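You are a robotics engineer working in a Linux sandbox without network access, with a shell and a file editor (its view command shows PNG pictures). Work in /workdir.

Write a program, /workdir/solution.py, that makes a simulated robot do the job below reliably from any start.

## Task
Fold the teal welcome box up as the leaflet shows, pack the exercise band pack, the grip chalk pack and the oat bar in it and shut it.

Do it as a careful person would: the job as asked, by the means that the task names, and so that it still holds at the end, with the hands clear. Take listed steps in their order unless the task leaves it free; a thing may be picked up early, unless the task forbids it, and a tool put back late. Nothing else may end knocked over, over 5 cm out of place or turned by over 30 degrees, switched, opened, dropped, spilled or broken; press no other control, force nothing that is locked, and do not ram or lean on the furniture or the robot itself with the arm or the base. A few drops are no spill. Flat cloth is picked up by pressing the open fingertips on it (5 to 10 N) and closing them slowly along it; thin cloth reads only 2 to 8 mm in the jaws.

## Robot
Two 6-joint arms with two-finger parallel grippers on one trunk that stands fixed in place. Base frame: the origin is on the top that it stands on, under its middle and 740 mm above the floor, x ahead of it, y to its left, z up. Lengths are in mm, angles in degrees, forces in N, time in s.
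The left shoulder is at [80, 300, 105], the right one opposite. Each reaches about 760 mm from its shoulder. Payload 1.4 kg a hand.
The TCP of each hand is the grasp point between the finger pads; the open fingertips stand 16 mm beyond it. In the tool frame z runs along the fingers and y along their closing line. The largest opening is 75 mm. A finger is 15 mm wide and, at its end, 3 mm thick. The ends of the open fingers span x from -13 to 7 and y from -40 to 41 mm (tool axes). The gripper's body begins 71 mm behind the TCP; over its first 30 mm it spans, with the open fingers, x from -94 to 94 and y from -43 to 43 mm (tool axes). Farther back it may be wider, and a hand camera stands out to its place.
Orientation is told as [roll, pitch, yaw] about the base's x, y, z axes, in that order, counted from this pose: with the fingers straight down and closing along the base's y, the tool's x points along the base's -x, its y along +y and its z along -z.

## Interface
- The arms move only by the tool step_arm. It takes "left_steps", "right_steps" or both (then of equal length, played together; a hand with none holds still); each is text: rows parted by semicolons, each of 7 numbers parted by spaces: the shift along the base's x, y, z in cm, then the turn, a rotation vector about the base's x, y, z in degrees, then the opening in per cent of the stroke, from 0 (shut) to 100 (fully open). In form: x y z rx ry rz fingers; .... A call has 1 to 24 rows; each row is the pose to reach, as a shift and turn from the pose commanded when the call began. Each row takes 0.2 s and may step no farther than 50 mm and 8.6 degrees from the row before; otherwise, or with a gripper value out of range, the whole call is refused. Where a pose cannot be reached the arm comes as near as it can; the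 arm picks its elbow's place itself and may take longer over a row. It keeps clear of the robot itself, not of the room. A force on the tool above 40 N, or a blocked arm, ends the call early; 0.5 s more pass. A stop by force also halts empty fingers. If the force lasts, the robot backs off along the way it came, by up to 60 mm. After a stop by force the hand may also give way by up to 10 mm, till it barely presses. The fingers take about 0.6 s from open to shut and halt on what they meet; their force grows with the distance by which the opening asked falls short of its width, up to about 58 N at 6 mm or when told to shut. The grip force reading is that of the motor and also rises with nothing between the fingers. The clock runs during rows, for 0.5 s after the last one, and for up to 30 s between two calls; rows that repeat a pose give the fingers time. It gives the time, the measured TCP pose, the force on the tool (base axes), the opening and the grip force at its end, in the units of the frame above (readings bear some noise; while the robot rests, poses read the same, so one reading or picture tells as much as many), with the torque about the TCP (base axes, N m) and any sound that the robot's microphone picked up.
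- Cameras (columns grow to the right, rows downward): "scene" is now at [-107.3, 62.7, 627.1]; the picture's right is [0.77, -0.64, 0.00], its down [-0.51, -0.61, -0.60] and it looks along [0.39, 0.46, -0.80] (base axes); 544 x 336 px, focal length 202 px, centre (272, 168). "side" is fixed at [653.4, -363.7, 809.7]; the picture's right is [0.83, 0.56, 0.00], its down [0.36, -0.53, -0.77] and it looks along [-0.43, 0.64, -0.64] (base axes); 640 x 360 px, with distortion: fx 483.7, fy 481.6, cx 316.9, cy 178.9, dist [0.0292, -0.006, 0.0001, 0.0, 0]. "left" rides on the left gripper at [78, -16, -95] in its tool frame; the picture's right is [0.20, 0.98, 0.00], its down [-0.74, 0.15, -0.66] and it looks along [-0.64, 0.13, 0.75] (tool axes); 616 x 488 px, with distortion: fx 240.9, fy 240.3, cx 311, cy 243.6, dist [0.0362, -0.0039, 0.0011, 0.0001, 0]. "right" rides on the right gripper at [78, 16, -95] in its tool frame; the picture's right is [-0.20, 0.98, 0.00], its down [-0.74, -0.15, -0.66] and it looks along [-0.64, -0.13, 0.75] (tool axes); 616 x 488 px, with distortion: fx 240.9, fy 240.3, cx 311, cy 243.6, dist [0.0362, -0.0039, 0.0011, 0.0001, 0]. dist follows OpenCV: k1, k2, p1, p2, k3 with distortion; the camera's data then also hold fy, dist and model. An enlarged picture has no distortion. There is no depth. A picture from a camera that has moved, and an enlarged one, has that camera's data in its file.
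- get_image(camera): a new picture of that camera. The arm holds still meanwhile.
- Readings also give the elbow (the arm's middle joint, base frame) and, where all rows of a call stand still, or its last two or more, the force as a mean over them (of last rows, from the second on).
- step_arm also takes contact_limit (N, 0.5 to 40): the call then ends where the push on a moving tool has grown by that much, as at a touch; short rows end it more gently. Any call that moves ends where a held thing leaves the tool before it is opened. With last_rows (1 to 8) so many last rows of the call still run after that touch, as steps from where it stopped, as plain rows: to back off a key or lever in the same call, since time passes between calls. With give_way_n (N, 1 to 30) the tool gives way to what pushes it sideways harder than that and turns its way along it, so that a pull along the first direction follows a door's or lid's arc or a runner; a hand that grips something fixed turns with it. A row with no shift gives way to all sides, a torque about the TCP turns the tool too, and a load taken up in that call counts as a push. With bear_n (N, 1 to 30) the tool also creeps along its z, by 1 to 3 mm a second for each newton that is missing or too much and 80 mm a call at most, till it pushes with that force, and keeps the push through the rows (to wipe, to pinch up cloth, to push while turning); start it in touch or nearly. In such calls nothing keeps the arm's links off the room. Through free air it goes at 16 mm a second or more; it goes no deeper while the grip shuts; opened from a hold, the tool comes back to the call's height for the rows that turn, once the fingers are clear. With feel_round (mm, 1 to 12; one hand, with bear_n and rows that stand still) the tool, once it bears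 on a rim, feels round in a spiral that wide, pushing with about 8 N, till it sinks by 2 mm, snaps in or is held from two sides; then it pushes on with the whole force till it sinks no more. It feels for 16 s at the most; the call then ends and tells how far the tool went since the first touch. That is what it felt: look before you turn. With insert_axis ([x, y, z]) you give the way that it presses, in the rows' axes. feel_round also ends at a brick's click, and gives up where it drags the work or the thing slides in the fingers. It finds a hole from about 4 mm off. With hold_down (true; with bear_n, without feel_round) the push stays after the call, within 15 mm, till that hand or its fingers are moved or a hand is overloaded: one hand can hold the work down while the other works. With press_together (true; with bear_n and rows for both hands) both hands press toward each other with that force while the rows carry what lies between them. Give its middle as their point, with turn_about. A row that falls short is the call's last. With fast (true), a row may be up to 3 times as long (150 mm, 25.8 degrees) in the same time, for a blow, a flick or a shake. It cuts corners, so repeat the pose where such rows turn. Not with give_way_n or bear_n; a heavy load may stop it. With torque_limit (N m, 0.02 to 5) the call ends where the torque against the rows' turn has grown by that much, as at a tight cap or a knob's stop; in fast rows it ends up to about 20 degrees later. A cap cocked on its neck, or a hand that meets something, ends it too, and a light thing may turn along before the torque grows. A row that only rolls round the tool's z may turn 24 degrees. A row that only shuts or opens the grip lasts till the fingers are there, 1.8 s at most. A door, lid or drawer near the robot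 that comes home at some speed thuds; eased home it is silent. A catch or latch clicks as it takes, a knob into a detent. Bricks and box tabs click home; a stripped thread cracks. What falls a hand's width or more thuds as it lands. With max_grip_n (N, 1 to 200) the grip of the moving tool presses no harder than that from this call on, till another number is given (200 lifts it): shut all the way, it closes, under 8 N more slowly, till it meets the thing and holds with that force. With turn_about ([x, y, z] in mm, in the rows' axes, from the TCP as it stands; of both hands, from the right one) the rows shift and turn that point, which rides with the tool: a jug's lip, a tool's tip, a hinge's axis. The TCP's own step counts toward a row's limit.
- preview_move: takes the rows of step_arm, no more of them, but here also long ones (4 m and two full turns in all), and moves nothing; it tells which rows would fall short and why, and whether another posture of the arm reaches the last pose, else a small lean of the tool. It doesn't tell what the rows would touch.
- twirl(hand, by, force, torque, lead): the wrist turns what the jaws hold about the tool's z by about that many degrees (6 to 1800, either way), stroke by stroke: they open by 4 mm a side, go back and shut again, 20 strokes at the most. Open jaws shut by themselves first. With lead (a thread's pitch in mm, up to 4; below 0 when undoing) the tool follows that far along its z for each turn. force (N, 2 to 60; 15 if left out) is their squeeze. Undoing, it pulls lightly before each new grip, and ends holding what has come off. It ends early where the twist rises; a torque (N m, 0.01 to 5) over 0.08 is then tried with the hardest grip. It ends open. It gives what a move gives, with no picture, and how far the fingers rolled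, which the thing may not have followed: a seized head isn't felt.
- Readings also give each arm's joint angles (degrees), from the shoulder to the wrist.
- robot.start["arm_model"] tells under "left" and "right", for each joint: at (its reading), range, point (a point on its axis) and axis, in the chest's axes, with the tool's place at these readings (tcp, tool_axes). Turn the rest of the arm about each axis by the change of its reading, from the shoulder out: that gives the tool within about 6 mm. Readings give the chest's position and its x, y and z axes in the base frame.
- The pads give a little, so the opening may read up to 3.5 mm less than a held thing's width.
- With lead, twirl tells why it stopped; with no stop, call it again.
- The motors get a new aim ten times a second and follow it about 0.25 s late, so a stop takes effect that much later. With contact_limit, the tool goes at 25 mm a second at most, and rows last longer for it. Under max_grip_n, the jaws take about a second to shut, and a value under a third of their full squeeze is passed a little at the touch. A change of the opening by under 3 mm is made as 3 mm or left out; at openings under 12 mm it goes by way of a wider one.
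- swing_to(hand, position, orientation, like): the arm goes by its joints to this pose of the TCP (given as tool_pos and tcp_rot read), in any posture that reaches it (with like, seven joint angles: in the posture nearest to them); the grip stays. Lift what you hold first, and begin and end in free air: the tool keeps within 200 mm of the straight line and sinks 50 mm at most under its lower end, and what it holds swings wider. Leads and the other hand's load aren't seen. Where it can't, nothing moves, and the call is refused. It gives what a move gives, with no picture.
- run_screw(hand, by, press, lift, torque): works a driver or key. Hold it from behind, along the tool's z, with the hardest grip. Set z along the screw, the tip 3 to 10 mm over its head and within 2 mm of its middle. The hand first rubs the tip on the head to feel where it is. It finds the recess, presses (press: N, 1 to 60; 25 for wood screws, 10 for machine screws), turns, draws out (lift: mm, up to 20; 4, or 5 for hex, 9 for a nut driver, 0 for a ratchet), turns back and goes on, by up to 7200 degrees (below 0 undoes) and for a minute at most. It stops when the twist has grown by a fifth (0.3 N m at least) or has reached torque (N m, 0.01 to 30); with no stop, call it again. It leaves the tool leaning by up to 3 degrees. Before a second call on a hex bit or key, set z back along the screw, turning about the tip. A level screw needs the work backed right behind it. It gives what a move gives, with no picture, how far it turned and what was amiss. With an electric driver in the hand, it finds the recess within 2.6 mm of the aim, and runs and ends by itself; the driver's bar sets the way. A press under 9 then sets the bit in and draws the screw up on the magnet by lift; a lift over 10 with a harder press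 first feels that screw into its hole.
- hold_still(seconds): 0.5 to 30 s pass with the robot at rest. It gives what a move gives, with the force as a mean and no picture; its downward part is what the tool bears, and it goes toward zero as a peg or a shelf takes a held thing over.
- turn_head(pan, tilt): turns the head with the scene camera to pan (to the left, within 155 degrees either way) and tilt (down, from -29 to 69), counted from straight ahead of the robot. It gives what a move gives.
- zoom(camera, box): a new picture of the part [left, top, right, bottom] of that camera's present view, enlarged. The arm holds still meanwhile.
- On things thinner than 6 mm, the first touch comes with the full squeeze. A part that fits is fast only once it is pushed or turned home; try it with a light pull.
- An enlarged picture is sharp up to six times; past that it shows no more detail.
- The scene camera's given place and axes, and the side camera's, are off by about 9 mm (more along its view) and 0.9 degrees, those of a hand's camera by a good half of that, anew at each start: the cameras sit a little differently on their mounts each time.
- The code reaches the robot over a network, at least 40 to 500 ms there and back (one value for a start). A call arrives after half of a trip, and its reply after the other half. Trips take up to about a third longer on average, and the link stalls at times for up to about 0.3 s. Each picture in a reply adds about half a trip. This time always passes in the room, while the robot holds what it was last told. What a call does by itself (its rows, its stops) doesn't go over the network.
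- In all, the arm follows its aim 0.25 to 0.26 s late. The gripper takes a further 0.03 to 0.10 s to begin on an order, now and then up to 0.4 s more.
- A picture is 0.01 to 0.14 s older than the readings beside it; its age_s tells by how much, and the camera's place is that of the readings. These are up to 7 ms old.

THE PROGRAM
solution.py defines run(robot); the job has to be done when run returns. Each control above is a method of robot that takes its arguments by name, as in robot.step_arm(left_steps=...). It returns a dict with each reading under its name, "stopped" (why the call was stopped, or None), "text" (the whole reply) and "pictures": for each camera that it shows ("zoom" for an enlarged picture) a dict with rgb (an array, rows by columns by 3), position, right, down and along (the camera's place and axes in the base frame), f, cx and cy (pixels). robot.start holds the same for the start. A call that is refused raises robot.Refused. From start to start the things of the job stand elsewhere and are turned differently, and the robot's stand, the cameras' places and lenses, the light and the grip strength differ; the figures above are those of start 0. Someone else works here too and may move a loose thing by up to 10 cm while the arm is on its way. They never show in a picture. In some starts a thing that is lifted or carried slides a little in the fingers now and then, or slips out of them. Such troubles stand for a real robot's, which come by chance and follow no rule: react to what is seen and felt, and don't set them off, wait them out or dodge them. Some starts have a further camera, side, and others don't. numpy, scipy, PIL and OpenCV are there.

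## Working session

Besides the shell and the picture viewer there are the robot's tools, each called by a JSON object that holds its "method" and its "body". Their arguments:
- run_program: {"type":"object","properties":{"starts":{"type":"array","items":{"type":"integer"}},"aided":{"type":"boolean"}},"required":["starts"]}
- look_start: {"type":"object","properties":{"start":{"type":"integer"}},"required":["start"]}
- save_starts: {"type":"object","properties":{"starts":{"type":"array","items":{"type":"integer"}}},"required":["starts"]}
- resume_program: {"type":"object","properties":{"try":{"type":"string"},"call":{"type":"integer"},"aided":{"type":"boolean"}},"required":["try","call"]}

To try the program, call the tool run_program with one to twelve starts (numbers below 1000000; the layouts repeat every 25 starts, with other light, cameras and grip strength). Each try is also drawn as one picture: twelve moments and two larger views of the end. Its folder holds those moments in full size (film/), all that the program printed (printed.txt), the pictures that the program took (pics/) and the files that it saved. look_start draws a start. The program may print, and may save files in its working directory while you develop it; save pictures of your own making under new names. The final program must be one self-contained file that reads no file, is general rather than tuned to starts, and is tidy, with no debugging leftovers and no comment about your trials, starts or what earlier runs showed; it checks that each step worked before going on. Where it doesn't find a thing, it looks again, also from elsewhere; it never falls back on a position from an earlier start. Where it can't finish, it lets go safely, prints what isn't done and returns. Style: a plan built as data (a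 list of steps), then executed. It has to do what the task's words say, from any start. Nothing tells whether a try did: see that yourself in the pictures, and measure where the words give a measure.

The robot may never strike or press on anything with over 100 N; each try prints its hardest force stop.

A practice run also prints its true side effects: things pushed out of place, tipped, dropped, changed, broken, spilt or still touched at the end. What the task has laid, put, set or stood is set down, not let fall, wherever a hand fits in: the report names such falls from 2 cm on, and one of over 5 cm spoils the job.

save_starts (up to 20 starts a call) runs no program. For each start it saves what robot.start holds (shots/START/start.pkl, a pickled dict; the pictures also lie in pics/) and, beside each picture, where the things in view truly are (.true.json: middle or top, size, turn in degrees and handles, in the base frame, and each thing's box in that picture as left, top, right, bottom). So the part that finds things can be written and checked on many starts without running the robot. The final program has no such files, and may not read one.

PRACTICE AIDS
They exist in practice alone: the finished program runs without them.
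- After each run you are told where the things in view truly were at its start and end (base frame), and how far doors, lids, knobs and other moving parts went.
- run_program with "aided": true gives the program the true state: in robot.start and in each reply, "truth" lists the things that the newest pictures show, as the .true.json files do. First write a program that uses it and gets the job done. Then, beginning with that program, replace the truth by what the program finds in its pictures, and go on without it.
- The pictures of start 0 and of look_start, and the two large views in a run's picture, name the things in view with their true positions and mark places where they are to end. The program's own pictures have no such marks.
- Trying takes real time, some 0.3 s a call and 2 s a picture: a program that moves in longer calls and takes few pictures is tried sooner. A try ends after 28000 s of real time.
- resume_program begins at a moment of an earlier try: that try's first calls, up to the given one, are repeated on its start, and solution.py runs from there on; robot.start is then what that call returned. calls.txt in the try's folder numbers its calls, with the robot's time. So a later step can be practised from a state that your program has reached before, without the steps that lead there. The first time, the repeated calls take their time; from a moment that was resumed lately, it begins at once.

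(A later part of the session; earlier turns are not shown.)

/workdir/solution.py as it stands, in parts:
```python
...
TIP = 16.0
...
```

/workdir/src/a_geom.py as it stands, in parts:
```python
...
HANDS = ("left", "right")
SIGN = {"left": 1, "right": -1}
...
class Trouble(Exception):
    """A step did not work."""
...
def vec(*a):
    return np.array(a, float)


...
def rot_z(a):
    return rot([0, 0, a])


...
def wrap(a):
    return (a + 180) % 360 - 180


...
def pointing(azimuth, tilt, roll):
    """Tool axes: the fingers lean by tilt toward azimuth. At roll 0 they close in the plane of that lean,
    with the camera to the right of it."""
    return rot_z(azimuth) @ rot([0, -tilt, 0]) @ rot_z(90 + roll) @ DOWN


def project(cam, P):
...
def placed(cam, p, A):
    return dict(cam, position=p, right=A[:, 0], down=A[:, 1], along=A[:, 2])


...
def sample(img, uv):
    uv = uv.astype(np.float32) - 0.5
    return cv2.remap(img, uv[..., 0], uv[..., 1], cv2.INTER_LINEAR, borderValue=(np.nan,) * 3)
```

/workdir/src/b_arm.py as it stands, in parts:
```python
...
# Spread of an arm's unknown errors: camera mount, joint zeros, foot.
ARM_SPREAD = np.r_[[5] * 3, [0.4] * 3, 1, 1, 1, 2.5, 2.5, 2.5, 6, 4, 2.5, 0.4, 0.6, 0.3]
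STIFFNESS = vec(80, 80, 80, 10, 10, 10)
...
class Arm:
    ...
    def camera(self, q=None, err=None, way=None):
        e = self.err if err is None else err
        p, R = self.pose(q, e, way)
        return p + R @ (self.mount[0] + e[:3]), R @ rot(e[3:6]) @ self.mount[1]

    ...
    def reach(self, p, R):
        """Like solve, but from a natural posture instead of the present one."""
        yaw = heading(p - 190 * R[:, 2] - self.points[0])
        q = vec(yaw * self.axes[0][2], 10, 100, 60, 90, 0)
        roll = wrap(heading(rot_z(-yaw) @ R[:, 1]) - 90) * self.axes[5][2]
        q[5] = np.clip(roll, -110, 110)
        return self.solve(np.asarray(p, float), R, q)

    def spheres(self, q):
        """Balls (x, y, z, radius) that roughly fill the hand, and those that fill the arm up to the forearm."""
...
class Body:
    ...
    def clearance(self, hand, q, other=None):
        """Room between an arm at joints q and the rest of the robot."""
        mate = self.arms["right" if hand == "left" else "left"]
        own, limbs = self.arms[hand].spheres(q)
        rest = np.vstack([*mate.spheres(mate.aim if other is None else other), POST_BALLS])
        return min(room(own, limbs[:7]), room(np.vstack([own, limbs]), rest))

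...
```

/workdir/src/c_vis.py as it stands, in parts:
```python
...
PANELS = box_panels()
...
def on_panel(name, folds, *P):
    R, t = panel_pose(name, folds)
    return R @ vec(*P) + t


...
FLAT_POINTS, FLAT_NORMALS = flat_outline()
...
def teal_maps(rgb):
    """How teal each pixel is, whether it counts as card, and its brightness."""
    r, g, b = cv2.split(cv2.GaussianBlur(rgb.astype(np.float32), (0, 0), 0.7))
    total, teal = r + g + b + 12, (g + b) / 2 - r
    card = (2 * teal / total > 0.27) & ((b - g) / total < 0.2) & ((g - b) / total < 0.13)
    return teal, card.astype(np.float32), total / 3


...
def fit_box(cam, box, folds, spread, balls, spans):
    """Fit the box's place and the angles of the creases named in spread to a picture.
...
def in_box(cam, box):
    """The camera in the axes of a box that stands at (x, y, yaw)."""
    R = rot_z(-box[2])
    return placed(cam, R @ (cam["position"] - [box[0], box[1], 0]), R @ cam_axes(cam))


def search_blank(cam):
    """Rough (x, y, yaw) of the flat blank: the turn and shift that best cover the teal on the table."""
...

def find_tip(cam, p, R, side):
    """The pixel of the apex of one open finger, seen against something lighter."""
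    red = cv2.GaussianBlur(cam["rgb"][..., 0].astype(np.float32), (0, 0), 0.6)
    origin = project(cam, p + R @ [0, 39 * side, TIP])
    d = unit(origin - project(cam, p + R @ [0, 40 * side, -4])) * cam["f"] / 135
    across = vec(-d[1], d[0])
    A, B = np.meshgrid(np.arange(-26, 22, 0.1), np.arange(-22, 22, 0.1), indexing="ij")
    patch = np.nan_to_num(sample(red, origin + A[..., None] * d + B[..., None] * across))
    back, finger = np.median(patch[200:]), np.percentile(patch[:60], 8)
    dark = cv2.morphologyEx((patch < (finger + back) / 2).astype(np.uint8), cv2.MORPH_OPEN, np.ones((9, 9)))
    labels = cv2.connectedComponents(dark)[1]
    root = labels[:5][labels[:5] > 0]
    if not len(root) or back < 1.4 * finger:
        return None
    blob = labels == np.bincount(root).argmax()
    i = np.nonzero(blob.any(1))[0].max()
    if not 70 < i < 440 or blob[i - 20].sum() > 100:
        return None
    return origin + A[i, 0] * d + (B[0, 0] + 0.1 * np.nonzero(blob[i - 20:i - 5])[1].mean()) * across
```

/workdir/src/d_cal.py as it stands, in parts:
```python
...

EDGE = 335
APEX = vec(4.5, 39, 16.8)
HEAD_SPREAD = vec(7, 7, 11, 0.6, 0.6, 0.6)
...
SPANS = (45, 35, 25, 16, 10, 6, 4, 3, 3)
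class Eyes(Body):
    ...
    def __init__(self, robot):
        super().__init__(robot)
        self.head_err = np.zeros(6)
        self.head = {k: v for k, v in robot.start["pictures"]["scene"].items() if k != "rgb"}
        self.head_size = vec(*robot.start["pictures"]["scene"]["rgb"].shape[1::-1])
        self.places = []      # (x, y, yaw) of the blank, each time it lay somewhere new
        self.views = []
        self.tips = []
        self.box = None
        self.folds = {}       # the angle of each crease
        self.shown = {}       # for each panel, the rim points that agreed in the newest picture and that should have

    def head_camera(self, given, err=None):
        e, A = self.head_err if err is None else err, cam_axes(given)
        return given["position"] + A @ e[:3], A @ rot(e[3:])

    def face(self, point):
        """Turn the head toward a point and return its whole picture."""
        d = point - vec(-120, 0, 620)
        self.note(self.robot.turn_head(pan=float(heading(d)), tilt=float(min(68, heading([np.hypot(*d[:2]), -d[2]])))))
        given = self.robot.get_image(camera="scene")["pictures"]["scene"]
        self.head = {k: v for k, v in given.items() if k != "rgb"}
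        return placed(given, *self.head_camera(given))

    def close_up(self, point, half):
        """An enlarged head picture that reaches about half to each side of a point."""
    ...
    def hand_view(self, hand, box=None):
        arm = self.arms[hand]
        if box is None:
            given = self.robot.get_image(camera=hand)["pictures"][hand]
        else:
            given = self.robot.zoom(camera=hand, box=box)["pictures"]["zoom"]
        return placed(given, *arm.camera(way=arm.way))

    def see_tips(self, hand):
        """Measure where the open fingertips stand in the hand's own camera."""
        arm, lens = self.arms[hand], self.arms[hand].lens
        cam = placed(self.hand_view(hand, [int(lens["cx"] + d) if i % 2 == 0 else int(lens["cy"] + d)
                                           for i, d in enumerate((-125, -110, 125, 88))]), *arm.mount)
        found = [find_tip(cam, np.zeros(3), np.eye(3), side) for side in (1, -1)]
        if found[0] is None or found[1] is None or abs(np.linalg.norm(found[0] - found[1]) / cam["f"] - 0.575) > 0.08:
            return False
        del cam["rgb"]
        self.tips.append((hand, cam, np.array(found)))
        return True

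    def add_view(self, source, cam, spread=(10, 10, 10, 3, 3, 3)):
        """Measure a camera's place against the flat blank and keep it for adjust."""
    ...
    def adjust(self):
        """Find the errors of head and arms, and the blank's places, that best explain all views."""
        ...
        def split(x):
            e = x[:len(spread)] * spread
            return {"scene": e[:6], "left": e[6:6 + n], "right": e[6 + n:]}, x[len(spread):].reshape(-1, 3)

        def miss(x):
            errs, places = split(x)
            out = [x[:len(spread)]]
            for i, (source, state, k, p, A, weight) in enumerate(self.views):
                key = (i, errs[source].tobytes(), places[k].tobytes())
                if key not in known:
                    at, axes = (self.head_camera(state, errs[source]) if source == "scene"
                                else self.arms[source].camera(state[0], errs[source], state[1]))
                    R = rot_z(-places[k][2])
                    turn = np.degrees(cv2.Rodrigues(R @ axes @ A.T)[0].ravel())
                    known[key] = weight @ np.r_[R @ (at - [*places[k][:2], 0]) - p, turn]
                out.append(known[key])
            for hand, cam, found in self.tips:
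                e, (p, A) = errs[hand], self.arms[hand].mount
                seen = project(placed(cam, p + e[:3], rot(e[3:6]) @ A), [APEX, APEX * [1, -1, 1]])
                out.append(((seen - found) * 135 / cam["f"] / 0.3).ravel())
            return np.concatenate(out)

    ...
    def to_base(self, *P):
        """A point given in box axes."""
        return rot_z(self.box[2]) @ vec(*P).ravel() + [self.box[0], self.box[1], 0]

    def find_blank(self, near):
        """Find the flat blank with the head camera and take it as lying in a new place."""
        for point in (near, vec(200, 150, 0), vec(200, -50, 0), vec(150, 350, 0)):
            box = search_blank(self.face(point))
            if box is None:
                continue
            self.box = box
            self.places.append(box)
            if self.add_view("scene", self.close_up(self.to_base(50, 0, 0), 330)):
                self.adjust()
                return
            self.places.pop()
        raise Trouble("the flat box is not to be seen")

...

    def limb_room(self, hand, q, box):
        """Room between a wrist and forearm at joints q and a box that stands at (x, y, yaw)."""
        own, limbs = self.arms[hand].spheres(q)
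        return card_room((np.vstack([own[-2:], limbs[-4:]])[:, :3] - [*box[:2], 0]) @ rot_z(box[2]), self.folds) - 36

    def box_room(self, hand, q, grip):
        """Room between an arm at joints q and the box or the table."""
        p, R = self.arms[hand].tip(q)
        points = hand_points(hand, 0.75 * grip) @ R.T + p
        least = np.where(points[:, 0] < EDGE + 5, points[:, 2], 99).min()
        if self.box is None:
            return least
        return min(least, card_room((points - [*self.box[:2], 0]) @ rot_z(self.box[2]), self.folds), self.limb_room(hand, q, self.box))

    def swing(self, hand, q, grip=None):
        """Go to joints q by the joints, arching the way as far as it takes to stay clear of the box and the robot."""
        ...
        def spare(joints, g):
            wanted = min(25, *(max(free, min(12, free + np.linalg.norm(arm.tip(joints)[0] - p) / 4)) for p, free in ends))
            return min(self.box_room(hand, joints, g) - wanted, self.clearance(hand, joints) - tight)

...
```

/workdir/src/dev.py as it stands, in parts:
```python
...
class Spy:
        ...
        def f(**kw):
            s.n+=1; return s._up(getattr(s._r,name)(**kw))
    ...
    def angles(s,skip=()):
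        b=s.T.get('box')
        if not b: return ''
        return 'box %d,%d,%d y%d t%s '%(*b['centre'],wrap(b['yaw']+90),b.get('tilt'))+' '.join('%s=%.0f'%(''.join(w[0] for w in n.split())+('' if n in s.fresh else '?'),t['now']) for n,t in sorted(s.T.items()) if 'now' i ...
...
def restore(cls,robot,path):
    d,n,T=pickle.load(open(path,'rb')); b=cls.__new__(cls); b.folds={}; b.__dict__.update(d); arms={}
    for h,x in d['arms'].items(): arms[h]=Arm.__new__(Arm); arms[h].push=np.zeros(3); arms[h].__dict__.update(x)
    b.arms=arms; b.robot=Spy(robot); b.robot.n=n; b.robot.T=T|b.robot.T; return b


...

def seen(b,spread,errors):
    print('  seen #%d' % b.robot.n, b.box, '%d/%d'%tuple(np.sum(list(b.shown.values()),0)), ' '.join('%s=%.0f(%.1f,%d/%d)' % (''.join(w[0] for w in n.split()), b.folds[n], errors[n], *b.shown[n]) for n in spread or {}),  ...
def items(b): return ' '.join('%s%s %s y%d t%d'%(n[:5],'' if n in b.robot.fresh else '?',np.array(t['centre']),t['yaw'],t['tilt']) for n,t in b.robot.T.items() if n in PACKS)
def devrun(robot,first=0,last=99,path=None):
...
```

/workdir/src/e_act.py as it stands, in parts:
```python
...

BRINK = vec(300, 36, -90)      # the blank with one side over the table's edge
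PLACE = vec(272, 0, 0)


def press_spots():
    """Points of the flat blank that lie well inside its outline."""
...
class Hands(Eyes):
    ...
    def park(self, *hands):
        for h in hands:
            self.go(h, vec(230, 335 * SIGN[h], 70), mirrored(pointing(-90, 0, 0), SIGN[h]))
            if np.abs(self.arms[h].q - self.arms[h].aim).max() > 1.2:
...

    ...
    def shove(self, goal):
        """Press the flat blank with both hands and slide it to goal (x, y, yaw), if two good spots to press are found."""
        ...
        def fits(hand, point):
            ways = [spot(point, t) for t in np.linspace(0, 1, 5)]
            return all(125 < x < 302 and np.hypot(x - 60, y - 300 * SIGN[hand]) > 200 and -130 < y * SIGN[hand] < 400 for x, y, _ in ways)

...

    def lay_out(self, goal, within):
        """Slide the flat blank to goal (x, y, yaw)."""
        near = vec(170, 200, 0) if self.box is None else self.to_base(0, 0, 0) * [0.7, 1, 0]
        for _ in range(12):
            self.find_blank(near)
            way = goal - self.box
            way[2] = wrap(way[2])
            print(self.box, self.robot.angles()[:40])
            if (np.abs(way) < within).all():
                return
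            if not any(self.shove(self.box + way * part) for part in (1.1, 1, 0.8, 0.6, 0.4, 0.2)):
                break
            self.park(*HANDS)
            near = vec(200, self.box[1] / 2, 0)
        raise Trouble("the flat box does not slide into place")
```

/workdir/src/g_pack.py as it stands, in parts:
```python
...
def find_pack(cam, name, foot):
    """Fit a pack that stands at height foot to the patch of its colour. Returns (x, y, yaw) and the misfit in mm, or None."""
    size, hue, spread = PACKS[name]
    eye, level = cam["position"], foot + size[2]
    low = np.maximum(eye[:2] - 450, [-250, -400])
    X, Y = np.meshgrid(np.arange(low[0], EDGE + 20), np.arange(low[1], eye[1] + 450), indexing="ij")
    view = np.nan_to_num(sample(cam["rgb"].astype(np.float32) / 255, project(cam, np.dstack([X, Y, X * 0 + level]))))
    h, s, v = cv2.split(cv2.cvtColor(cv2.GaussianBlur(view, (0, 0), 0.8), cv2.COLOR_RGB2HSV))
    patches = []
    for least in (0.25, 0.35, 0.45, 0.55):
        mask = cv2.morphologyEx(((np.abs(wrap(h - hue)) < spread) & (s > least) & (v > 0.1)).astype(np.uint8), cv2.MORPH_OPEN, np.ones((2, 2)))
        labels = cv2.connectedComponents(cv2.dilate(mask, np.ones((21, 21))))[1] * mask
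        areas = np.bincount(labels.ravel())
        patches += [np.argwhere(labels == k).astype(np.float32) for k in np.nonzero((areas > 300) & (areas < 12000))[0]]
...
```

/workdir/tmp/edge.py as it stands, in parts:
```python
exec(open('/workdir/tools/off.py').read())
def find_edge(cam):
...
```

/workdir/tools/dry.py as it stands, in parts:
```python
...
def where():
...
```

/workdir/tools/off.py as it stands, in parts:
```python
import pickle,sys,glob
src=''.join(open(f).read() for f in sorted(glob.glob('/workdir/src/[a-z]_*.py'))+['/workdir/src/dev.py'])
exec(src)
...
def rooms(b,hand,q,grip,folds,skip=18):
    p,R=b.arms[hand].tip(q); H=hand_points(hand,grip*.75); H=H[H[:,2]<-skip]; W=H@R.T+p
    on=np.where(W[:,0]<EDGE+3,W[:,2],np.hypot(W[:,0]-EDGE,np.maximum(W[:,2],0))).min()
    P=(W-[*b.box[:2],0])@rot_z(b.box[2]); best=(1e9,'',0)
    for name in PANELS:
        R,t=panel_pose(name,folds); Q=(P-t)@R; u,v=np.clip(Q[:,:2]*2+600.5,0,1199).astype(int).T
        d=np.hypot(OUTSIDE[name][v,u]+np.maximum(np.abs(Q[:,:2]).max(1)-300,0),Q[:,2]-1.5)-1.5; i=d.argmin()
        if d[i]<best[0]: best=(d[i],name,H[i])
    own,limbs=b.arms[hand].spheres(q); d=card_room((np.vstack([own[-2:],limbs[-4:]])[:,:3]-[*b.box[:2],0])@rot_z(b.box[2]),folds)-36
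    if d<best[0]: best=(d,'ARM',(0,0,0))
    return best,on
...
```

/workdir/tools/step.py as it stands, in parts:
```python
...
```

```bash
cd /workdir; python3 - <<'EOF'
import re
def sub(path, old, new, cnt=1):
    s=open(path).read(); assert s.count(old)>=1, (path, old[:60]); open(path,'w').write(s.replace(old,new) if cnt==0 else s.replace(old,new,cnt))
sub('src/a_geom.py','ARM_SPREAD = np.r_[[5] * 3, [0.4] * 3, 1, 1, 1, 2.5, 2.5, 2.5, 6, 4, 2.5, 0.4, 0.6, 0.3]','ARM_SPREAD = np.r_[[4.5] * 3, [0.4] * 3, 0.7, 0.7, 0.7, 2.2, 2, 2.5, 8, 2.5, 2.5, 0.4, 0.7, 0.3]')
sub('src/c_vis.py','''def find_tip(cam, p, R, side):''','''def search_box(cam, box, folds):
    """Rough (x, y, yaw) of a partly folded box that has been moved: where its silhouette best covers the teal."""
    card = teal_maps(cam["rgb"])[1].astype(np.uint8)
    outlines = [np.array([on_panel(name, folds, *p, 1.5) for p in panel[3]]) for name, panel in PANELS.items()]

    def overlap(place):
        shape, view = np.zeros_like(card), in_box(cam, place)
        for outline in outlines:
            cv2.fillPoly(shape, [np.round(project(view, outline) - 0.5).astype(np.int32)], 1)
        return (shape & card).sum() / ((shape | card).sum() + 1)

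    for step, turn in ((45, 20), (20, 12), (9, 5), (4, 2)):
        box = max((box + vec(*k) * [step, step, turn] for k in product(range(-2, 3), repeat=3)), key=overlap)
    return box


def find_edge(cam):
    """The x of the table's far edge, where the colour steps along most of a line; or None."""
    xs = np.arange(240.0, 460)
    X, Y = np.meshgrid(xs, np.arange(-400.0, 401, 10), indexing="ij")
    uv = project(cam, np.dstack([X, Y, X * 0]))
    light = np.log(sample(cv2.GaussianBlur(cam["rgb"].astype(np.float32), (0, 0), 0.6), uv) + 8)
    light[sample(cv2.dilate(teal_maps(cam["rgb"])[1], np.ones((5, 5))), uv) > 0] = np.nan
    step = np.ma.median(np.ma.masked_invalid(np.linalg.norm(light[10:] - light[:-10], axis=2)), axis=1).filled(0)
    step = np.convolve(step, np.ones(7) / 7, "same")
    return xs[5 + step.argmax()] if step.max() > 0.3 else None


def find_tip(cam, p, R, side):''')
p='src/d_cal.py'
sub(p,'EDGE = 335\n','')
sub(p,'''        self.tips = []
        self.box = None
''','''        self.tips = {}        # for each hand, its camera and the pixels of its fingertips in several pictures
        self.edge = None      # the x of the table's far edge
        self.leeway = 40      # the room that a swing keeps
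        self.box = None
''')
sub(p,'''        return placed(given, *self.head_camera(given))

    def close_up''','''        return placed(given, *self.head_camera(self.head))

    def close_up''')
sub(p,'''        if found[0] is None or found[1] is None or abs(np.linalg.norm(found[0] - found[1]) / cam["f"] - 0.575) > 0.08:
            return False
        del cam["rgb"]
        self.tips.append((hand, cam, np.array(found)))
        return True
''','''        if found[0] is not None and found[1] is not None and abs(np.linalg.norm(found[0] - found[1]) / cam["f"] - 0.575) < 0.08:
            del cam["rgb"]
            self.tips.setdefault(hand, (cam, []))[1].append(found)
''')
sub(p,'''            for hand, cam, found in self.tips:''','''            for hand, (cam, found) in self.tips.items():''')
sub(p,'''out.append(((seen - found) * 135''','''out.append(((seen - np.median(found, 0)) * 135''')
s=open(p).read()
a=s.index('    def find_blank'); b=s.index('    def limb_room')
s=s[:a]+'''    def find_blank(self):
        """Find the flat blank and the table's edge with the head camera, and take the blank as lying in a new place."""
        near = vec(170, 200, 0) if self.box is None else vec(200, self.box[1] / 2, 0)
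        for point in (near, vec(200, 150, 0), vec(200, -50, 0), vec(150, 350, 0)):
            cam = self.face(point)
            box = search_blank(cam)
            if box is None:
                continue
            self.box = box
            self.places.append(box)
            if not self.add_view("scene", self.close_up(self.to_base(50, 0, 0), 330)):
                self.places.pop()
                continue
            self.adjust()
            self.edge = find_edge(placed(cam, *self.head_camera(self.head))) or self.edge
            if self.edge:
                return
        raise Trouble("the flat box and the table's edge are not to be seen")

    def observe(self, spread=None, guesses=({},), place=(8, 8, 3), at=(30, 0, 25), half=270):
        """Measure the box's place, and the creases named in spread, with the head camera.

        Each guess gives angles from which a fit starts; the fit that agrees best with the picture is taken."""
        balls = np.vstack([part for arm in self.arms.values() for part in arm.spheres(arm.q)])
        box, spread = self.box, {"box": place, **(spread or {})}
        for _ in range(3):
            cam = self.close_up(rot_z(box[2]) @ at + [*box[:2], 0], half)
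            fits = [fit_box(cam, box, {**self.folds, **guess}, spread, balls, SPANS[2:]) for guess in guesses]
            fit = max(fits, key=lambda fit: np.sum(list(fit[3].values()), 0) @ [1.85, -0.85])
            agree, due = np.sum(list(fit[3].values()), 0)
            seen(self, fit, spread, fits)
            if agree > max(25, 0.45 * due):
                self.box, self.folds, _, self.shown = fit
                return
            box = search_box(self.face(vec(*box[:2], 30)), box, {**self.folds, **guesses[0]})
        raise Trouble("the box is not to be seen as it should be")

    def postures(self, hand, count):
        """A number of well spread postures of an arm from which its camera sees much of the flat blank."""
        arm, rng = self.arms[hand], np.random.default_rng(SIGN[hand] + 7)
        outline = FLAT_POINTS @ rot_z(self.box[2]).T + [*self.box[:2], 0]
        good = []
        for _ in range(4000):
            p = rng.uniform([170, -130, 60], [340, 190, 170]) * [1, SIGN[hand], 1]
            R = pointing(rng.uniform(-190, 40) * SIGN[hand], rng.uniform(0, 62), rng.uniform(-180, 180))
            cam = placed(arm.lens, p + R @ arm.mount[0], R @ arm.mount[1])
            u, v = project(cam, outline).T
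            if ((u > 0) & (u < 2 * cam["cx"]) & (v > 0) & (v < cam["cy"] + 15)).sum() < 130 or cam["position"][2] < 100:
                continue
            q, miss = arm.reach(p + R[:, 2] * TIP, R)
            if miss < 0.5 and np.minimum(q - arm.lo, arm.hi - q).min() > 3 and min(self.clearance(hand, q), self.box_room(hand, q, 100)) > 45:
                good.append(q)
            if len(good) >= 80:
                break
        chosen = good[:1]
        while len(chosen) < min(count, len(good)):
            chosen.append(max(good, key=lambda q: min(np.linalg.norm((q - c) * [1.5, 1.5, 1, 1.5, 1.5, 0.7]) for c in chosen)))
        return chosen

    def survey(self, hand, count=12):
        """Look at the flat blank, and at the fingertips, from many postures of one arm."""
        arm, chosen, taken = self.arms[hand], self.postures(hand, count), 0
        while chosen:
            q = chosen.pop(int(np.argmin([np.abs(c - arm.aim).max() for c in chosen])))
            if self.swing(hand, q, 100) is None and self.add_view(hand, self.hand_view(hand)):
                taken += 1
                if len(self.tips.get(hand, ((), ()))[1]) < 5:
                    self.see_tips(hand)
                if taken == 3:
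                    self.adjust()
        if taken < 7 or hand not in self.tips:
            raise Trouble(f"the {hand} hand's camera does not show the flat box and the fingertips")
        self.adjust()

'''+s[b:]
s=s.replace('points[:, 0] < EDGE + 5','points[:, 0] < (self.edge or np.inf) + 8').replace('wanted = min(25, *(max','wanted = min(self.leeway, *(max')
open(p,'w').write(s)
p='src/e_act.py'
sub(p,'''BRINK = vec(300, 36, -90)      # the blank with one side over the table's edge
PLACE = vec(272, 0, 0)


''','')
sub(p,'all(125 < x < 302 and','all(125 < x < self.edge - 33 and')
s=open(p).read(); a=s.index('    def lay_out')
s=s[:a]+'''    def lay_out(self, inside, within):
        """Slide the flat blank till it lies along the table's edge, with its middle so far inside of it."""
        for _ in range(12):
            self.find_blank()
            way = vec(self.edge - inside, 36, -90) - self.box
            way[2] = wrap(way[2])
            print(self.box, self.edge, self.robot.angles()[:40])
            if (np.abs(way) < within).all():
                return
            if not any(self.shove(self.box + way * part) for part in (1.1, 1, 0.8, 0.6, 0.4, 0.2)):
                break
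            self.park(*HANDS)
        raise Trouble("the flat box does not slide into place")
'''
open(p,'w').write(s)
sub('src/g_pack.py','np.arange(low[0], EDGE + 20)','np.arange(low[0], eye[0] + 450)')
sub('tools/off.py','on=np.where(W[:,0]<EDGE+3,W[:,2],np.hypot(W[:,0]-EDGE,','EDGE=338; on=np.where(W[:,0]<EDGE+3,W[:,2],np.hypot(W[:,0]-EDGE,')
s=open('src/dev.py').read(); a=s.index('def seen('); b=s.index('def items')
s=s[:a]+'''def seen(b,fit,spread,fits):
    box,folds,errors,shown=fit
    print('  seen #%d' % b.robot.n, box, '%d/%d'%tuple(np.sum(list(shown.values()),0)), ' '.join('%s=%.0f(%.1f,%d/%d)' % (''.join(w[0] for w in n.split()), folds[n], errors[n], *shown[n]) for n in list(spread)[1:]), [int(np.sum(list(f[3].values()), 0) @ [1.85, -0.85]) for f in fits] if len(fits)>1 else '', '|', b.robot.angles())
'''+s[b:]
s=s.replace("b.folds={}; b.__dict__.update(d); arms={}","b.folds={}; b.edge=338; b.leeway=25; b.__dict__.update(d); arms={}").replace("arms[h].__dict__.update(x)","arms[h].__dict__.update(x); arms[h].err=arms[h].err[:18]")
open('src/dev.py','w').write(s)
EOF
grep -n "EDGE\|BRINK\|PLACE" src/[a-z]_*.py; for s in 4 5 11; do python3 tools/step.py 062 $s 6,7 . 150; done
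```

```text
src/d_cal.py:4:EDGE = 335
src/d_cal.py:181:        least = np.where(points[:, 0] < EDGE + 5, points[:, 2], 99).min()
src/e_act.py:5:BRINK = vec(300, 36, -90)      # the blank with one side over the table's edge
src/e_act.py:6:PLACE = vec(272, 0, 0)
src/g_pack.py:18:    X, Y = np.meshgrid(np.arange(low[0], EDGE + 20), np.arange(low[1], eye[1] + 450), indexing="ij")
src/i_job.py:12:        self.lay_out(BRINK - [30, 0, 0], (15, 30, 10))
src/i_job.py:21:        self.lay_out(BRINK, (7, 14, 5))
src/i_job.py:42:            if (np.abs(wrap(self.box - PLACE)) < [12, 20, 7]).all():
src/i_job.py:44:            self.carry(PLACE)
== 062_start4
seen #218 [277.1 -1.4 -0.7] 190/255 f=91(0.4,53/55) b=69(0.4,0/3) | box 279,4,2 y0 t0 bw=68 fw=90 lbe=93 lfe=92 rbe=95 rfe=92
before #224 l[-18.6 227.1 5.7] F[1. 0.6 -2. ] g0.0
under #225 l[-16.4 199.4 4.2] F[1.8 2.5 -1.7] g0.0
down #227 l[-13.8 198.4 2.8] F[2.3 5.1 -0.7] g0.0
sweep 28 f1.2 lag-1.1 #228 l[-17.9 188.5 44.1] F[-0.8 -0.2 -3. ] g0.0
sweep 49 f1.0 lag-2.6 #229 l[-15.2 169.4 77.9] F[1.6 3.1 1.5] g12.5
sweep 70 f0.5 lag0.5 #230 l[-7.8 146.6 96.7] F[-1.2 1.4 -2.7] g35.3
sweep 92 f0.6 lag0.2 #231 l[2. 116.9 102.4] F[-2.4 2.4 -1.1] g60.4
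sweep 45 f2.0 lag1.6 #232 l[0.2 84.2 93.4] F[1.9 0.6 2.8] g60.4
sweep 92 f2.7 lag3.9 #233 l[-0.5 66.6 59. ] F[0.8 0. 3.8] g69.5
sweep 92 f3.0 lag1.3 #234 l[-0.2 66.6 56.4] F[1.4 -0.7 3.2] g69.5
seen #238 [278.9 -3.7 -2.6] 125/196 f=83(0.4,63/71) b=69(1.8,0/3) l=-1(2.7,0/2) | box 281,2,2 y-2 t0 bw?=68 fw=83 lbe=94 lfe=92 liw=21 low=79 lwt=66 r
astride #244 r[79.3 66.7 69.6] F[1.6 -0.4 0. ] g50.5
pinch #245 r[77.5 67.6 69.2] F[1.5 -0.1 -0.1] g2.5
upright #246 r[54.2 66.9 72.2] F[1.9 1.5 6.3] g2.3
roll 104 #247 l[-11.3 73.5 43.8] F[-1.9 1.6 1. ] g66.5
roll 119 #248 l[-5.9 65.9 34.9] F[-0.5 0.7 1.2] g55.7
roll 134 #249 l[-6.5 73. 24.4] F[-1.7 1.6 0.5] g46.9
roll 149 #250 l[-6.2 73.3 18.8] F[-1.5 1.6 0.4] g35.1
STOP call 251 stopped in row 3 (left hand): the held thing left the tool; the commanded pose is now the
roll 164 #253 l[-6.6 78.7 16.8] F[-1.9 2.5 7.8] g21.3
roll 180 #254 l[-5.7 83.3 16.7] F[-4.3 3.4 6.1] g12.0
squeeze 0 #255 l[-6. 84.6 16.3] F[-2.8 3.6 2.5] g8.6
press #267 l[0.6 68.2 60. ] F[-2.3 -2.7 18.7] g0.0
seen #270 [275.3 -3.9 -3.5] 215/317 f=84(0.3,70/77) b=81(0.7,2/8) l=-4(1.3,2/4) | box 277,2,2 y-3 t0 bw?=78 fw?=84 lbe?=94 lfe=92 liw=59 low=51 lwt=51
seen #275 [282.8 -11.4 -2.3] 193/233 f=93(0.4,62/64) b=92(0.1,0/3) | box 285,-5,2 y-1 t0 bw=90 fw=92 lbe=142 lfe=92 liw=67 low=69 lwt=50 rbe=94 rfe=88
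before #280 r[-18.1 226.8 4.6] F[0. 1.2 -2.8] g0.0
under #281 r[-20.7 199.1 3.2] F[2.2 5.9 2.6] g0.0
down #283 r[-18.6 197.3 3.3] F[1.1 4.1 0.6] g0.0
sweep 28 f1.2 lag-6.4 #284 r[-17.1 185.1 48.3] F[-0.3 1.1 -1.5] g0.0
sweep 49 f0.0 lag-1.6 #285 r[-13.5 168.7 75.6] F[-0.1 1.1 -1.4] g12.9
sweep 70 f0.0 lag-3.4 #286 r[-1.8 143. 98.1] F[0.9 0.8 -1.7] g35.3
sweep 92 f0.0 lag-2.0 #287 r[5.1 114.6 102.7] F[-1.1 2.3 -1.5] g58.3
sweep 45 f2.0 lag-4.5 #288 r[-5.1 83.8 85.2] F[3.1 -0.5 1.2] g61.4
sweep 92 f0.0 lag-3.9 #289 r[-4.1 69.9 51.2] F[-0.5 0.8 1.9] g68.2
roll 104 #290 r[-8.4 75.7 36.4] F[-1.3 2.9 -1.9] g64.2
roll 119 #291 r[-14.2 81.5 22.4] F[-0.8 2.8 -1.5] g55.3
roll 134 #292 r[-12.6 82.9 14.2] F[-0.7 2.6 -0.7] g46.4
roll 149 #293 r[-10.6 82. 10.9] F[-0.2 3.1 -1.8] g35.3
roll 164 #294 r[-6. 78.9 9. ] F[0.3 -3.6 0.4] g22.4
roll 180 #295 r[-7. 78. 8.4] F[-0.6 1.5 0.7] g9.1
squeeze 0 #296 r[-6.2 82.7 8.7] F[-0.3 3.3 0.2] g2.5
press #309 r[-21.9 88.3 27.4] F[0.6 -0.3 2.4] g0.0
seen #312 [271.9 -8.4 -6.6] 26/258 f=93(1.4,11/70) b=92(1.5,0/0) l=-3(2.2,0/4) | box 275,-4,2 y-13 t0 bw?=76 fw?=84 lbe?=94 lfe=92 liw=59 low=51 lwt=5
== 062_start5
seen #225 [271.7 -1.7 -0.9] 174/253 f=91(0.4,55/60) b=72(0.3,2/4) | box 287,-3,2 y-1 t0 bw=72 fw=91 lbe?=8 lfe=93 rbe=93 rfe=96
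before #230 l[-17.3 226.9 6.1] F[1.1 0.8 0.9] g0.0
under #231 l[-19.3 195.1 4.7] F[2.2 1.5 -0.7] g0.0
down #233 l[-16.1 194.7 3.6] F[3.2 3.5 0.4] g0.0
sweep 28 f1.2 lag-0.1 #234 l[-16.7 186.9 42.1] F[0.1 1.1 -3.1] g0.0
sweep 49 f1.2 lag-8.0 #235 l[-12.9 163.6 79.5] F[1.7 0.9 -0.6] g12.6
sweep 70 f0.0 lag-4.2 #236 l[-4.2 142. 97.6] F[-0.1 0.9 -1.6] g35.1
sweep 92 f0.0 lag-3.1 #237 l[2.7 113.5 105.2] F[-3.6 1.4 -0.9] g58.5
sweep 45 f2.0 lag-3.8 #238 l[-4.8 82.4 87.6] F[2.6 -1.9 1.1] g61.4
sweep 92 f0.3 lag0.1 #239 l[-5.5 68. 55.2] F[1.3 0.9 1.6] g69.6
seen #243 [274.5 -6.4 -3.4] 108/194 f=82(0.4,61/71) b=71(1.9,0/1) l=0(2.7,1/2) | box 289,-6,2 y-3 t0 bw?=64 fw=82 lbe=10 lfe=93 lwt=15 rbe=93 rfe=88
astride #249 r[79.1 67.2 69.8] F[1.1 1.6 -1.1] g50.3
pinch #250 r[80.7 66.4 70.9] F[0.9 -0.6 -1.7] g0.0
upright #251 r[51.5 69.3 64. ] F[1.8 0.3 4.3] g0.0
roll 104 #252 l[-11.5 77. 40. ] F[-1.2 3. -0.9] g66.6
roll 119 #253 l[-9.5 74.4 27.7] F[-0.1 2.7 0. ] g55.9
roll 134 #254 l[-12.7 79.4 18.8] F[-0.6 4. -1.2] g47.0
roll 149 #255 l[-11.6 79. 16.2] F[-1.3 3.1 0.2] g34.8
roll 164 #256 l[-7.6 79. 10.8] F[1.5 -2.2 0.8] g21.8
roll 180 #257 l[-5.7 78.5 11.2] F[-0.8 2.3 -0.7] g8.5
squeeze 0 #258 l[-8.8 85.4 10.5] F[-1.2 3.1 0. ] g2.2
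press #270 l[-16.7 90.6 29.9] F[0.2 -0.4 1.9] g0.0
seen #273 [267.1 -5.8 4.7] 104/313 f=83(0.4,55/79) b=89(1.8,0/2) l=-1(2.4,0/4) | box 281,-1,2 y6 t0 bw?=65 fw?=84 lbe=10 lfe=90 lwt=15 rbe=84 rfe=88
seen #278 [265.8 -1.3 4.6] 107/218 f=90(0.4,53/60) b=89(0.4,1/2) | box 280,-2,2 y5 t0 bw=67 fw=90 lbe=10 lfe=90 lwt=15 rbe=84 rfe=88
before #282 r[-18.6 226.4 6.1] F[-3.1 -1.5 0.3] g0.0
under #283 r[-17.9 197.6 5.6] F[1.6 3.4 -0.3] g0.0
down #285 r[-14.1 197.4 3.7] F[3.2 1.7 -0.3] g0.0
sweep 28 f1.2 lag-3.6 #286 r[-14.8 187.2 46.1] F[3.3 1.9 -2.2] g0.0
sweep 49 f0.5 lag-2.5 #287 r[-11.4 169.9 78.2] F[2.5 1.4 1. ] g12.9
sweep 70 f0.1 lag-1.7 #288 r[-5.6 145.2 99.2] F[0.4 1.4 -1.4] g35.5
sweep 92 f0.0 lag-0.2 #289 r[4.2 116.5 101.6] F[-2.5 1.6 -0.8] g61.0
sweep 45 f2.0 lag0.9 #290 r[-0.3 84. 92.7] F[2.8 -0.2 3.7] g61.0
sweep 92 f2.4 lag0.3 #291 r[-2.2 65.9 55.4] F[-0. 0.3 2.9] g68.1
roll 104 #292 r[-1. 63.8 47. ] F[-0.9 3.6 1.6] g64.0
roll 119 #293 r[-1.8 61.7 36.1] F[-0.8 1.8 1.6] g55.1
roll 134 #294 r[-3.1 63.7 30. ] F[-0.4 2.4 2.8] g46.2
roll 149 #295 r[-3.2 67.2 28. ] F[-1.5 3.9 4.4] g35.9
roll 164 #296 r[-2.5 71.9 29.2] F[-3.3 -1. 9.1] g27.8
roll 180 #297 r[-2.9 72.7 28.8] F[-4.2 3.3 10.1] g24.1
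squeeze 0 #298 r[-3. 73.6 28.5] F[-3.4 4. 9. ] g21.8
squeeze 10 #299 r[-2.7 74.6 31.1] F[-3.6 -2.7 11.4] g22.6
squeeze 0 #300 r[-3.7 74.3 30.8] F[-4.1 3.9 10.6] g20.0
squeeze 12 #301 r[-3.2 74.9 33.5] F[-4.2 -0.9 13.6] g21.8
squeeze 0 #302 r[-3.8 74.3 33.3] F[-5.8 6.8 14.2] g18.9
Traceback (most recent call last):
try: b.attempt(action,*args)
~~~~~~~~~^^^^^^^^^^^^^^
action(self, *args)
~~~~~~^^^^^^^^^^^^^
self.roll_home(hand)
~~~~~~~~~~~~~~^^^^^^
raise Trouble("the side wall does not go home")
<run_path>.Trouble: the side wall does not go home
5#220 box 291,-5,2 y-1 t0 b | 6#273 box 281,-1,2 y6 t0 bw | FAILED 7 roll the right wall over: the side wall does not go home | 7#303 box 281,5,2 y6 t
box 281,5,2 y6 t0 bw=68 fw=90 lbe?=10 lfe=90 lwt=15 rbe=90 rfe=94 riw=116 row=90 rwt=42 exerc [10. 559. 17.] y103 t0 grip [99. 573. 17.] y99 t0 oat b 
== 062_start11
seen #222 [275.4 -0.7 -0.2] 195/254 f=91(0.4,53/55) b=69(0.4,0/2) | box 282,1,2 y1 t0 bw=68 fw=91 lbe=91 lfe=94 rbe=96 rfe=96
before #225 l[-18.4 226.2 4.9] F[-0.6 0.8 0.8] g0.0
under #226 l[-19.2 198.9 3. ] F[2.4 2.9 0.4] g0.0
down #228 l[-16.3 198.7 1.9] F[0.7 3.4 -1.2] g0.0
sweep 28 f1.2 lag-1.4 #229 l[-18.3 187.1 43.7] F[-1.3 0.3 -3.1] g0.0
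sweep 49 f0.9 lag-2.8 #230 l[-14.5 168.8 77.4] F[1.1 2. 1.9] g13.3
sweep 70 f0.4 lag-0.8 #231 l[-7.7 144.8 95.3] F[-1.5 1. -2.2] g35.1
sweep 92 f0.3 lag1.2 #232 l[1.5 117.8 101.3] F[-2.2 1.7 -1.1] g60.7
sweep 45 f2.0 lag-0.1 #233 l[-0.2 84.1 91.2] F[0.9 1.4 2.9] g60.7
sweep 92 f1.9 lag1.7 #234 l[-1. 68.7 56.8] F[0.2 0.2 3. ] g69.7
seen #238 [270. -3.5 0.3] 127/183 f=83(0.4,64/69) b=69(2.7,0/0) l=-0(2.8,0/2) | box 276,0,2 y1 t0 bw=68 fw=83 lbe=91 lfe=94 liw=22 low=82 lwt=62 rbe=9
astride #244 r[81.4 65.9 69.3] F[1.8 -0.6 -0.5] g49.7
pinch #245 r[81.3 65.9 69.9] F[1.6 0.2 0. ] g2.3
upright #246 r[52.4 66.7 71.5] F[1.5 2.4 4.6] g2.3
roll 104 #247 l[-5.2 71.8 47.1] F[-0.7 3. 0.8] g63.7
roll 119 #248 l[-6.4 68.3 33.7] F[-0.4 2.1 -0.4] g56.0
roll 134 #249 l[-6.9 71.3 24.4] F[0. 2.3 0.9] g46.4
roll 149 #250 l[-6.8 74.4 18.5] F[-0.3 2.2 -0.3] g32.8
roll 164 #251 l[-6.3 79.9 16.1] F[-1.3 -0.2 5.4] g22.1
roll 180 #252 l[-6.4 83.5 16.4] F[-3.3 2.8 4.9] g12.1
squeeze 0 #253 l[-6.3 84.8 16. ] F[-2.4 4.1 2.7] g8.5
press #266 l[-4.5 79.6 60.9] F[-1.4 -0.8 20.3] g0.0
seen #269 [265.1 -1.3 0.1] 274/313 f=84(0.3,75/76) b=87(0.5,1/4) l=-1(0.7,2/4) | box 271,1,2 y1 t0 bw?=85 fw?=84 lbe=90 lfe=90 liw=109 low=90 lwt=70 r
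seen #274 [262.7 -2.6 -0.1] 173/234 f=90(0.4,60/61) b=83(0.2,0/3) | box 269,0,2 y1 t0 bw=82 fw=91 lbe=90 lfe=90 liw=108 low=90 lwt=70 rbe=96 rfe=96
before #277 r[-17.6 225.7 5.1] F[-0.1 0.9 1.1] g0.0
under #278 r[-18.7 198. 4.2] F[1.7 3.5 -0.7] g0.0
down #280 r[-18.6 197.8 4. ] F[1.9 3.8 1.1] g0.0
sweep 28 f1.2 lag-2.8 #281 r[-12.3 186.8 45.1] F[1.3 0.9 -1.8] g0.0
sweep 49 f0.7 lag-3.6 #282 r[-7.9 169.4 79.3] F[0.1 1. -2.3] g12.6
sweep 70 f0.0 lag2.3 #283 r[-4.2 147.9 94.7] F[-0.2 1.4 -1.5] g35.3
sweep 92 f0.4 lag-0.6 #284 r[1.2 116. 101.4] F[-1.8 0.9 -0.6] g60.8
sweep 45 f2.0 lag2.1 #285 r[-0.5 86.5 91.9] F[1.5 1.9 1.6] g60.8
sweep 92 f3.0 lag-3.0 #286 r[-3.7 73.1 52.2] F[0.5 1.6 3.3] g70.6
roll 104 #287 r[-5.2 67.4 46. ] F[-0.5 2. 1.3] g63.7
roll 119 #288 r[-7.5 69.8 32.1] F[-0.5 0.9 0.6] g55.1
roll 134 #289 r[-7.5 70.5 25.4] F[-0.6 2. 3.1] g46.8
STOP call 290 stopped in row 3 (right hand): the held thing left the tool; the commanded pose is now the
roll 149 #292 r[-6.9 74.3 22.7] F[-1.1 4. 10.4] g33.5
roll 164 #293 r[-5.3 79.9 23.6] F[-4.4 0.8 12.1] g24.5
roll 180 #294 r[-5.1 85.1 22. ] F[-5.3 5.2 11.3] g12.4
squeeze 0 #295 r[-4.7 86.7 21.8] F[-4.3 5.7 9.5] g8.5
press #308 r[-2.4 67.8 59.1] F[-2.6 -1.9 18.7] g0.0
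seen #311 [295.7 -3.1 -6.7] 138/265 f=80(0.4,69/85) b=79(0.7,3/5) l=-3(1.2,2/4) | box 302,0,2 y-6 t0 bw?=77 fw?=81 lbe?=89 lfe=86 liw=63 low=51 lwt=49Traceback (most recent call last):
  File "<stdin>", line 4, in <module>
  File "<stdin>", line 3, in sub
AssertionError: ('src/a_geom.py', 'ARM_SPREAD = np.r_[[5] * 3, [0.4] * 3, 1, 1, 1, 2.5, 2.5, 2.')
```

```bash
cd /workdir; d=$(ls -td /tmp/bash_jobs.$UID/* | head -3); for x in $d; do ls $x; done; grep -rl "def search_box" /tmp/bash_jobs.$UID/ 2>/dev/null | head; cat > tools/ed.py <<'EOF'
import glob
def find(old):
    hits=[p for p in sorted(glob.glob('/workdir/src/[a-z]_*.py'))+['/workdir/src/dev.py'] if old in open(p).read()]
    if len(hits)!=1: print('!!! NO UNIQUE FILE for',repr(old[:70]),hits); return None
    return hits[0]
def sub(old,new):
    p=find(old)
    if p:
        s=open(p).read()
        if s.count(old)>1: print('!!! several matches',repr(old[:70])); return
        open(p,'w').write(s.replace(old,new))
def cut(a,b,new):
    "replace from marker a up to (not including) marker b (None: the end of the file)"
    p=find(a)
    if p:
        s=open(p).read(); i=s.index(a); j=len(s) if b is None else s.index(b,i+1); open(p,'w').write(s[:i]+new+s[j:])
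EOF
```

```text
pid
stderr
stdout
waiter
```

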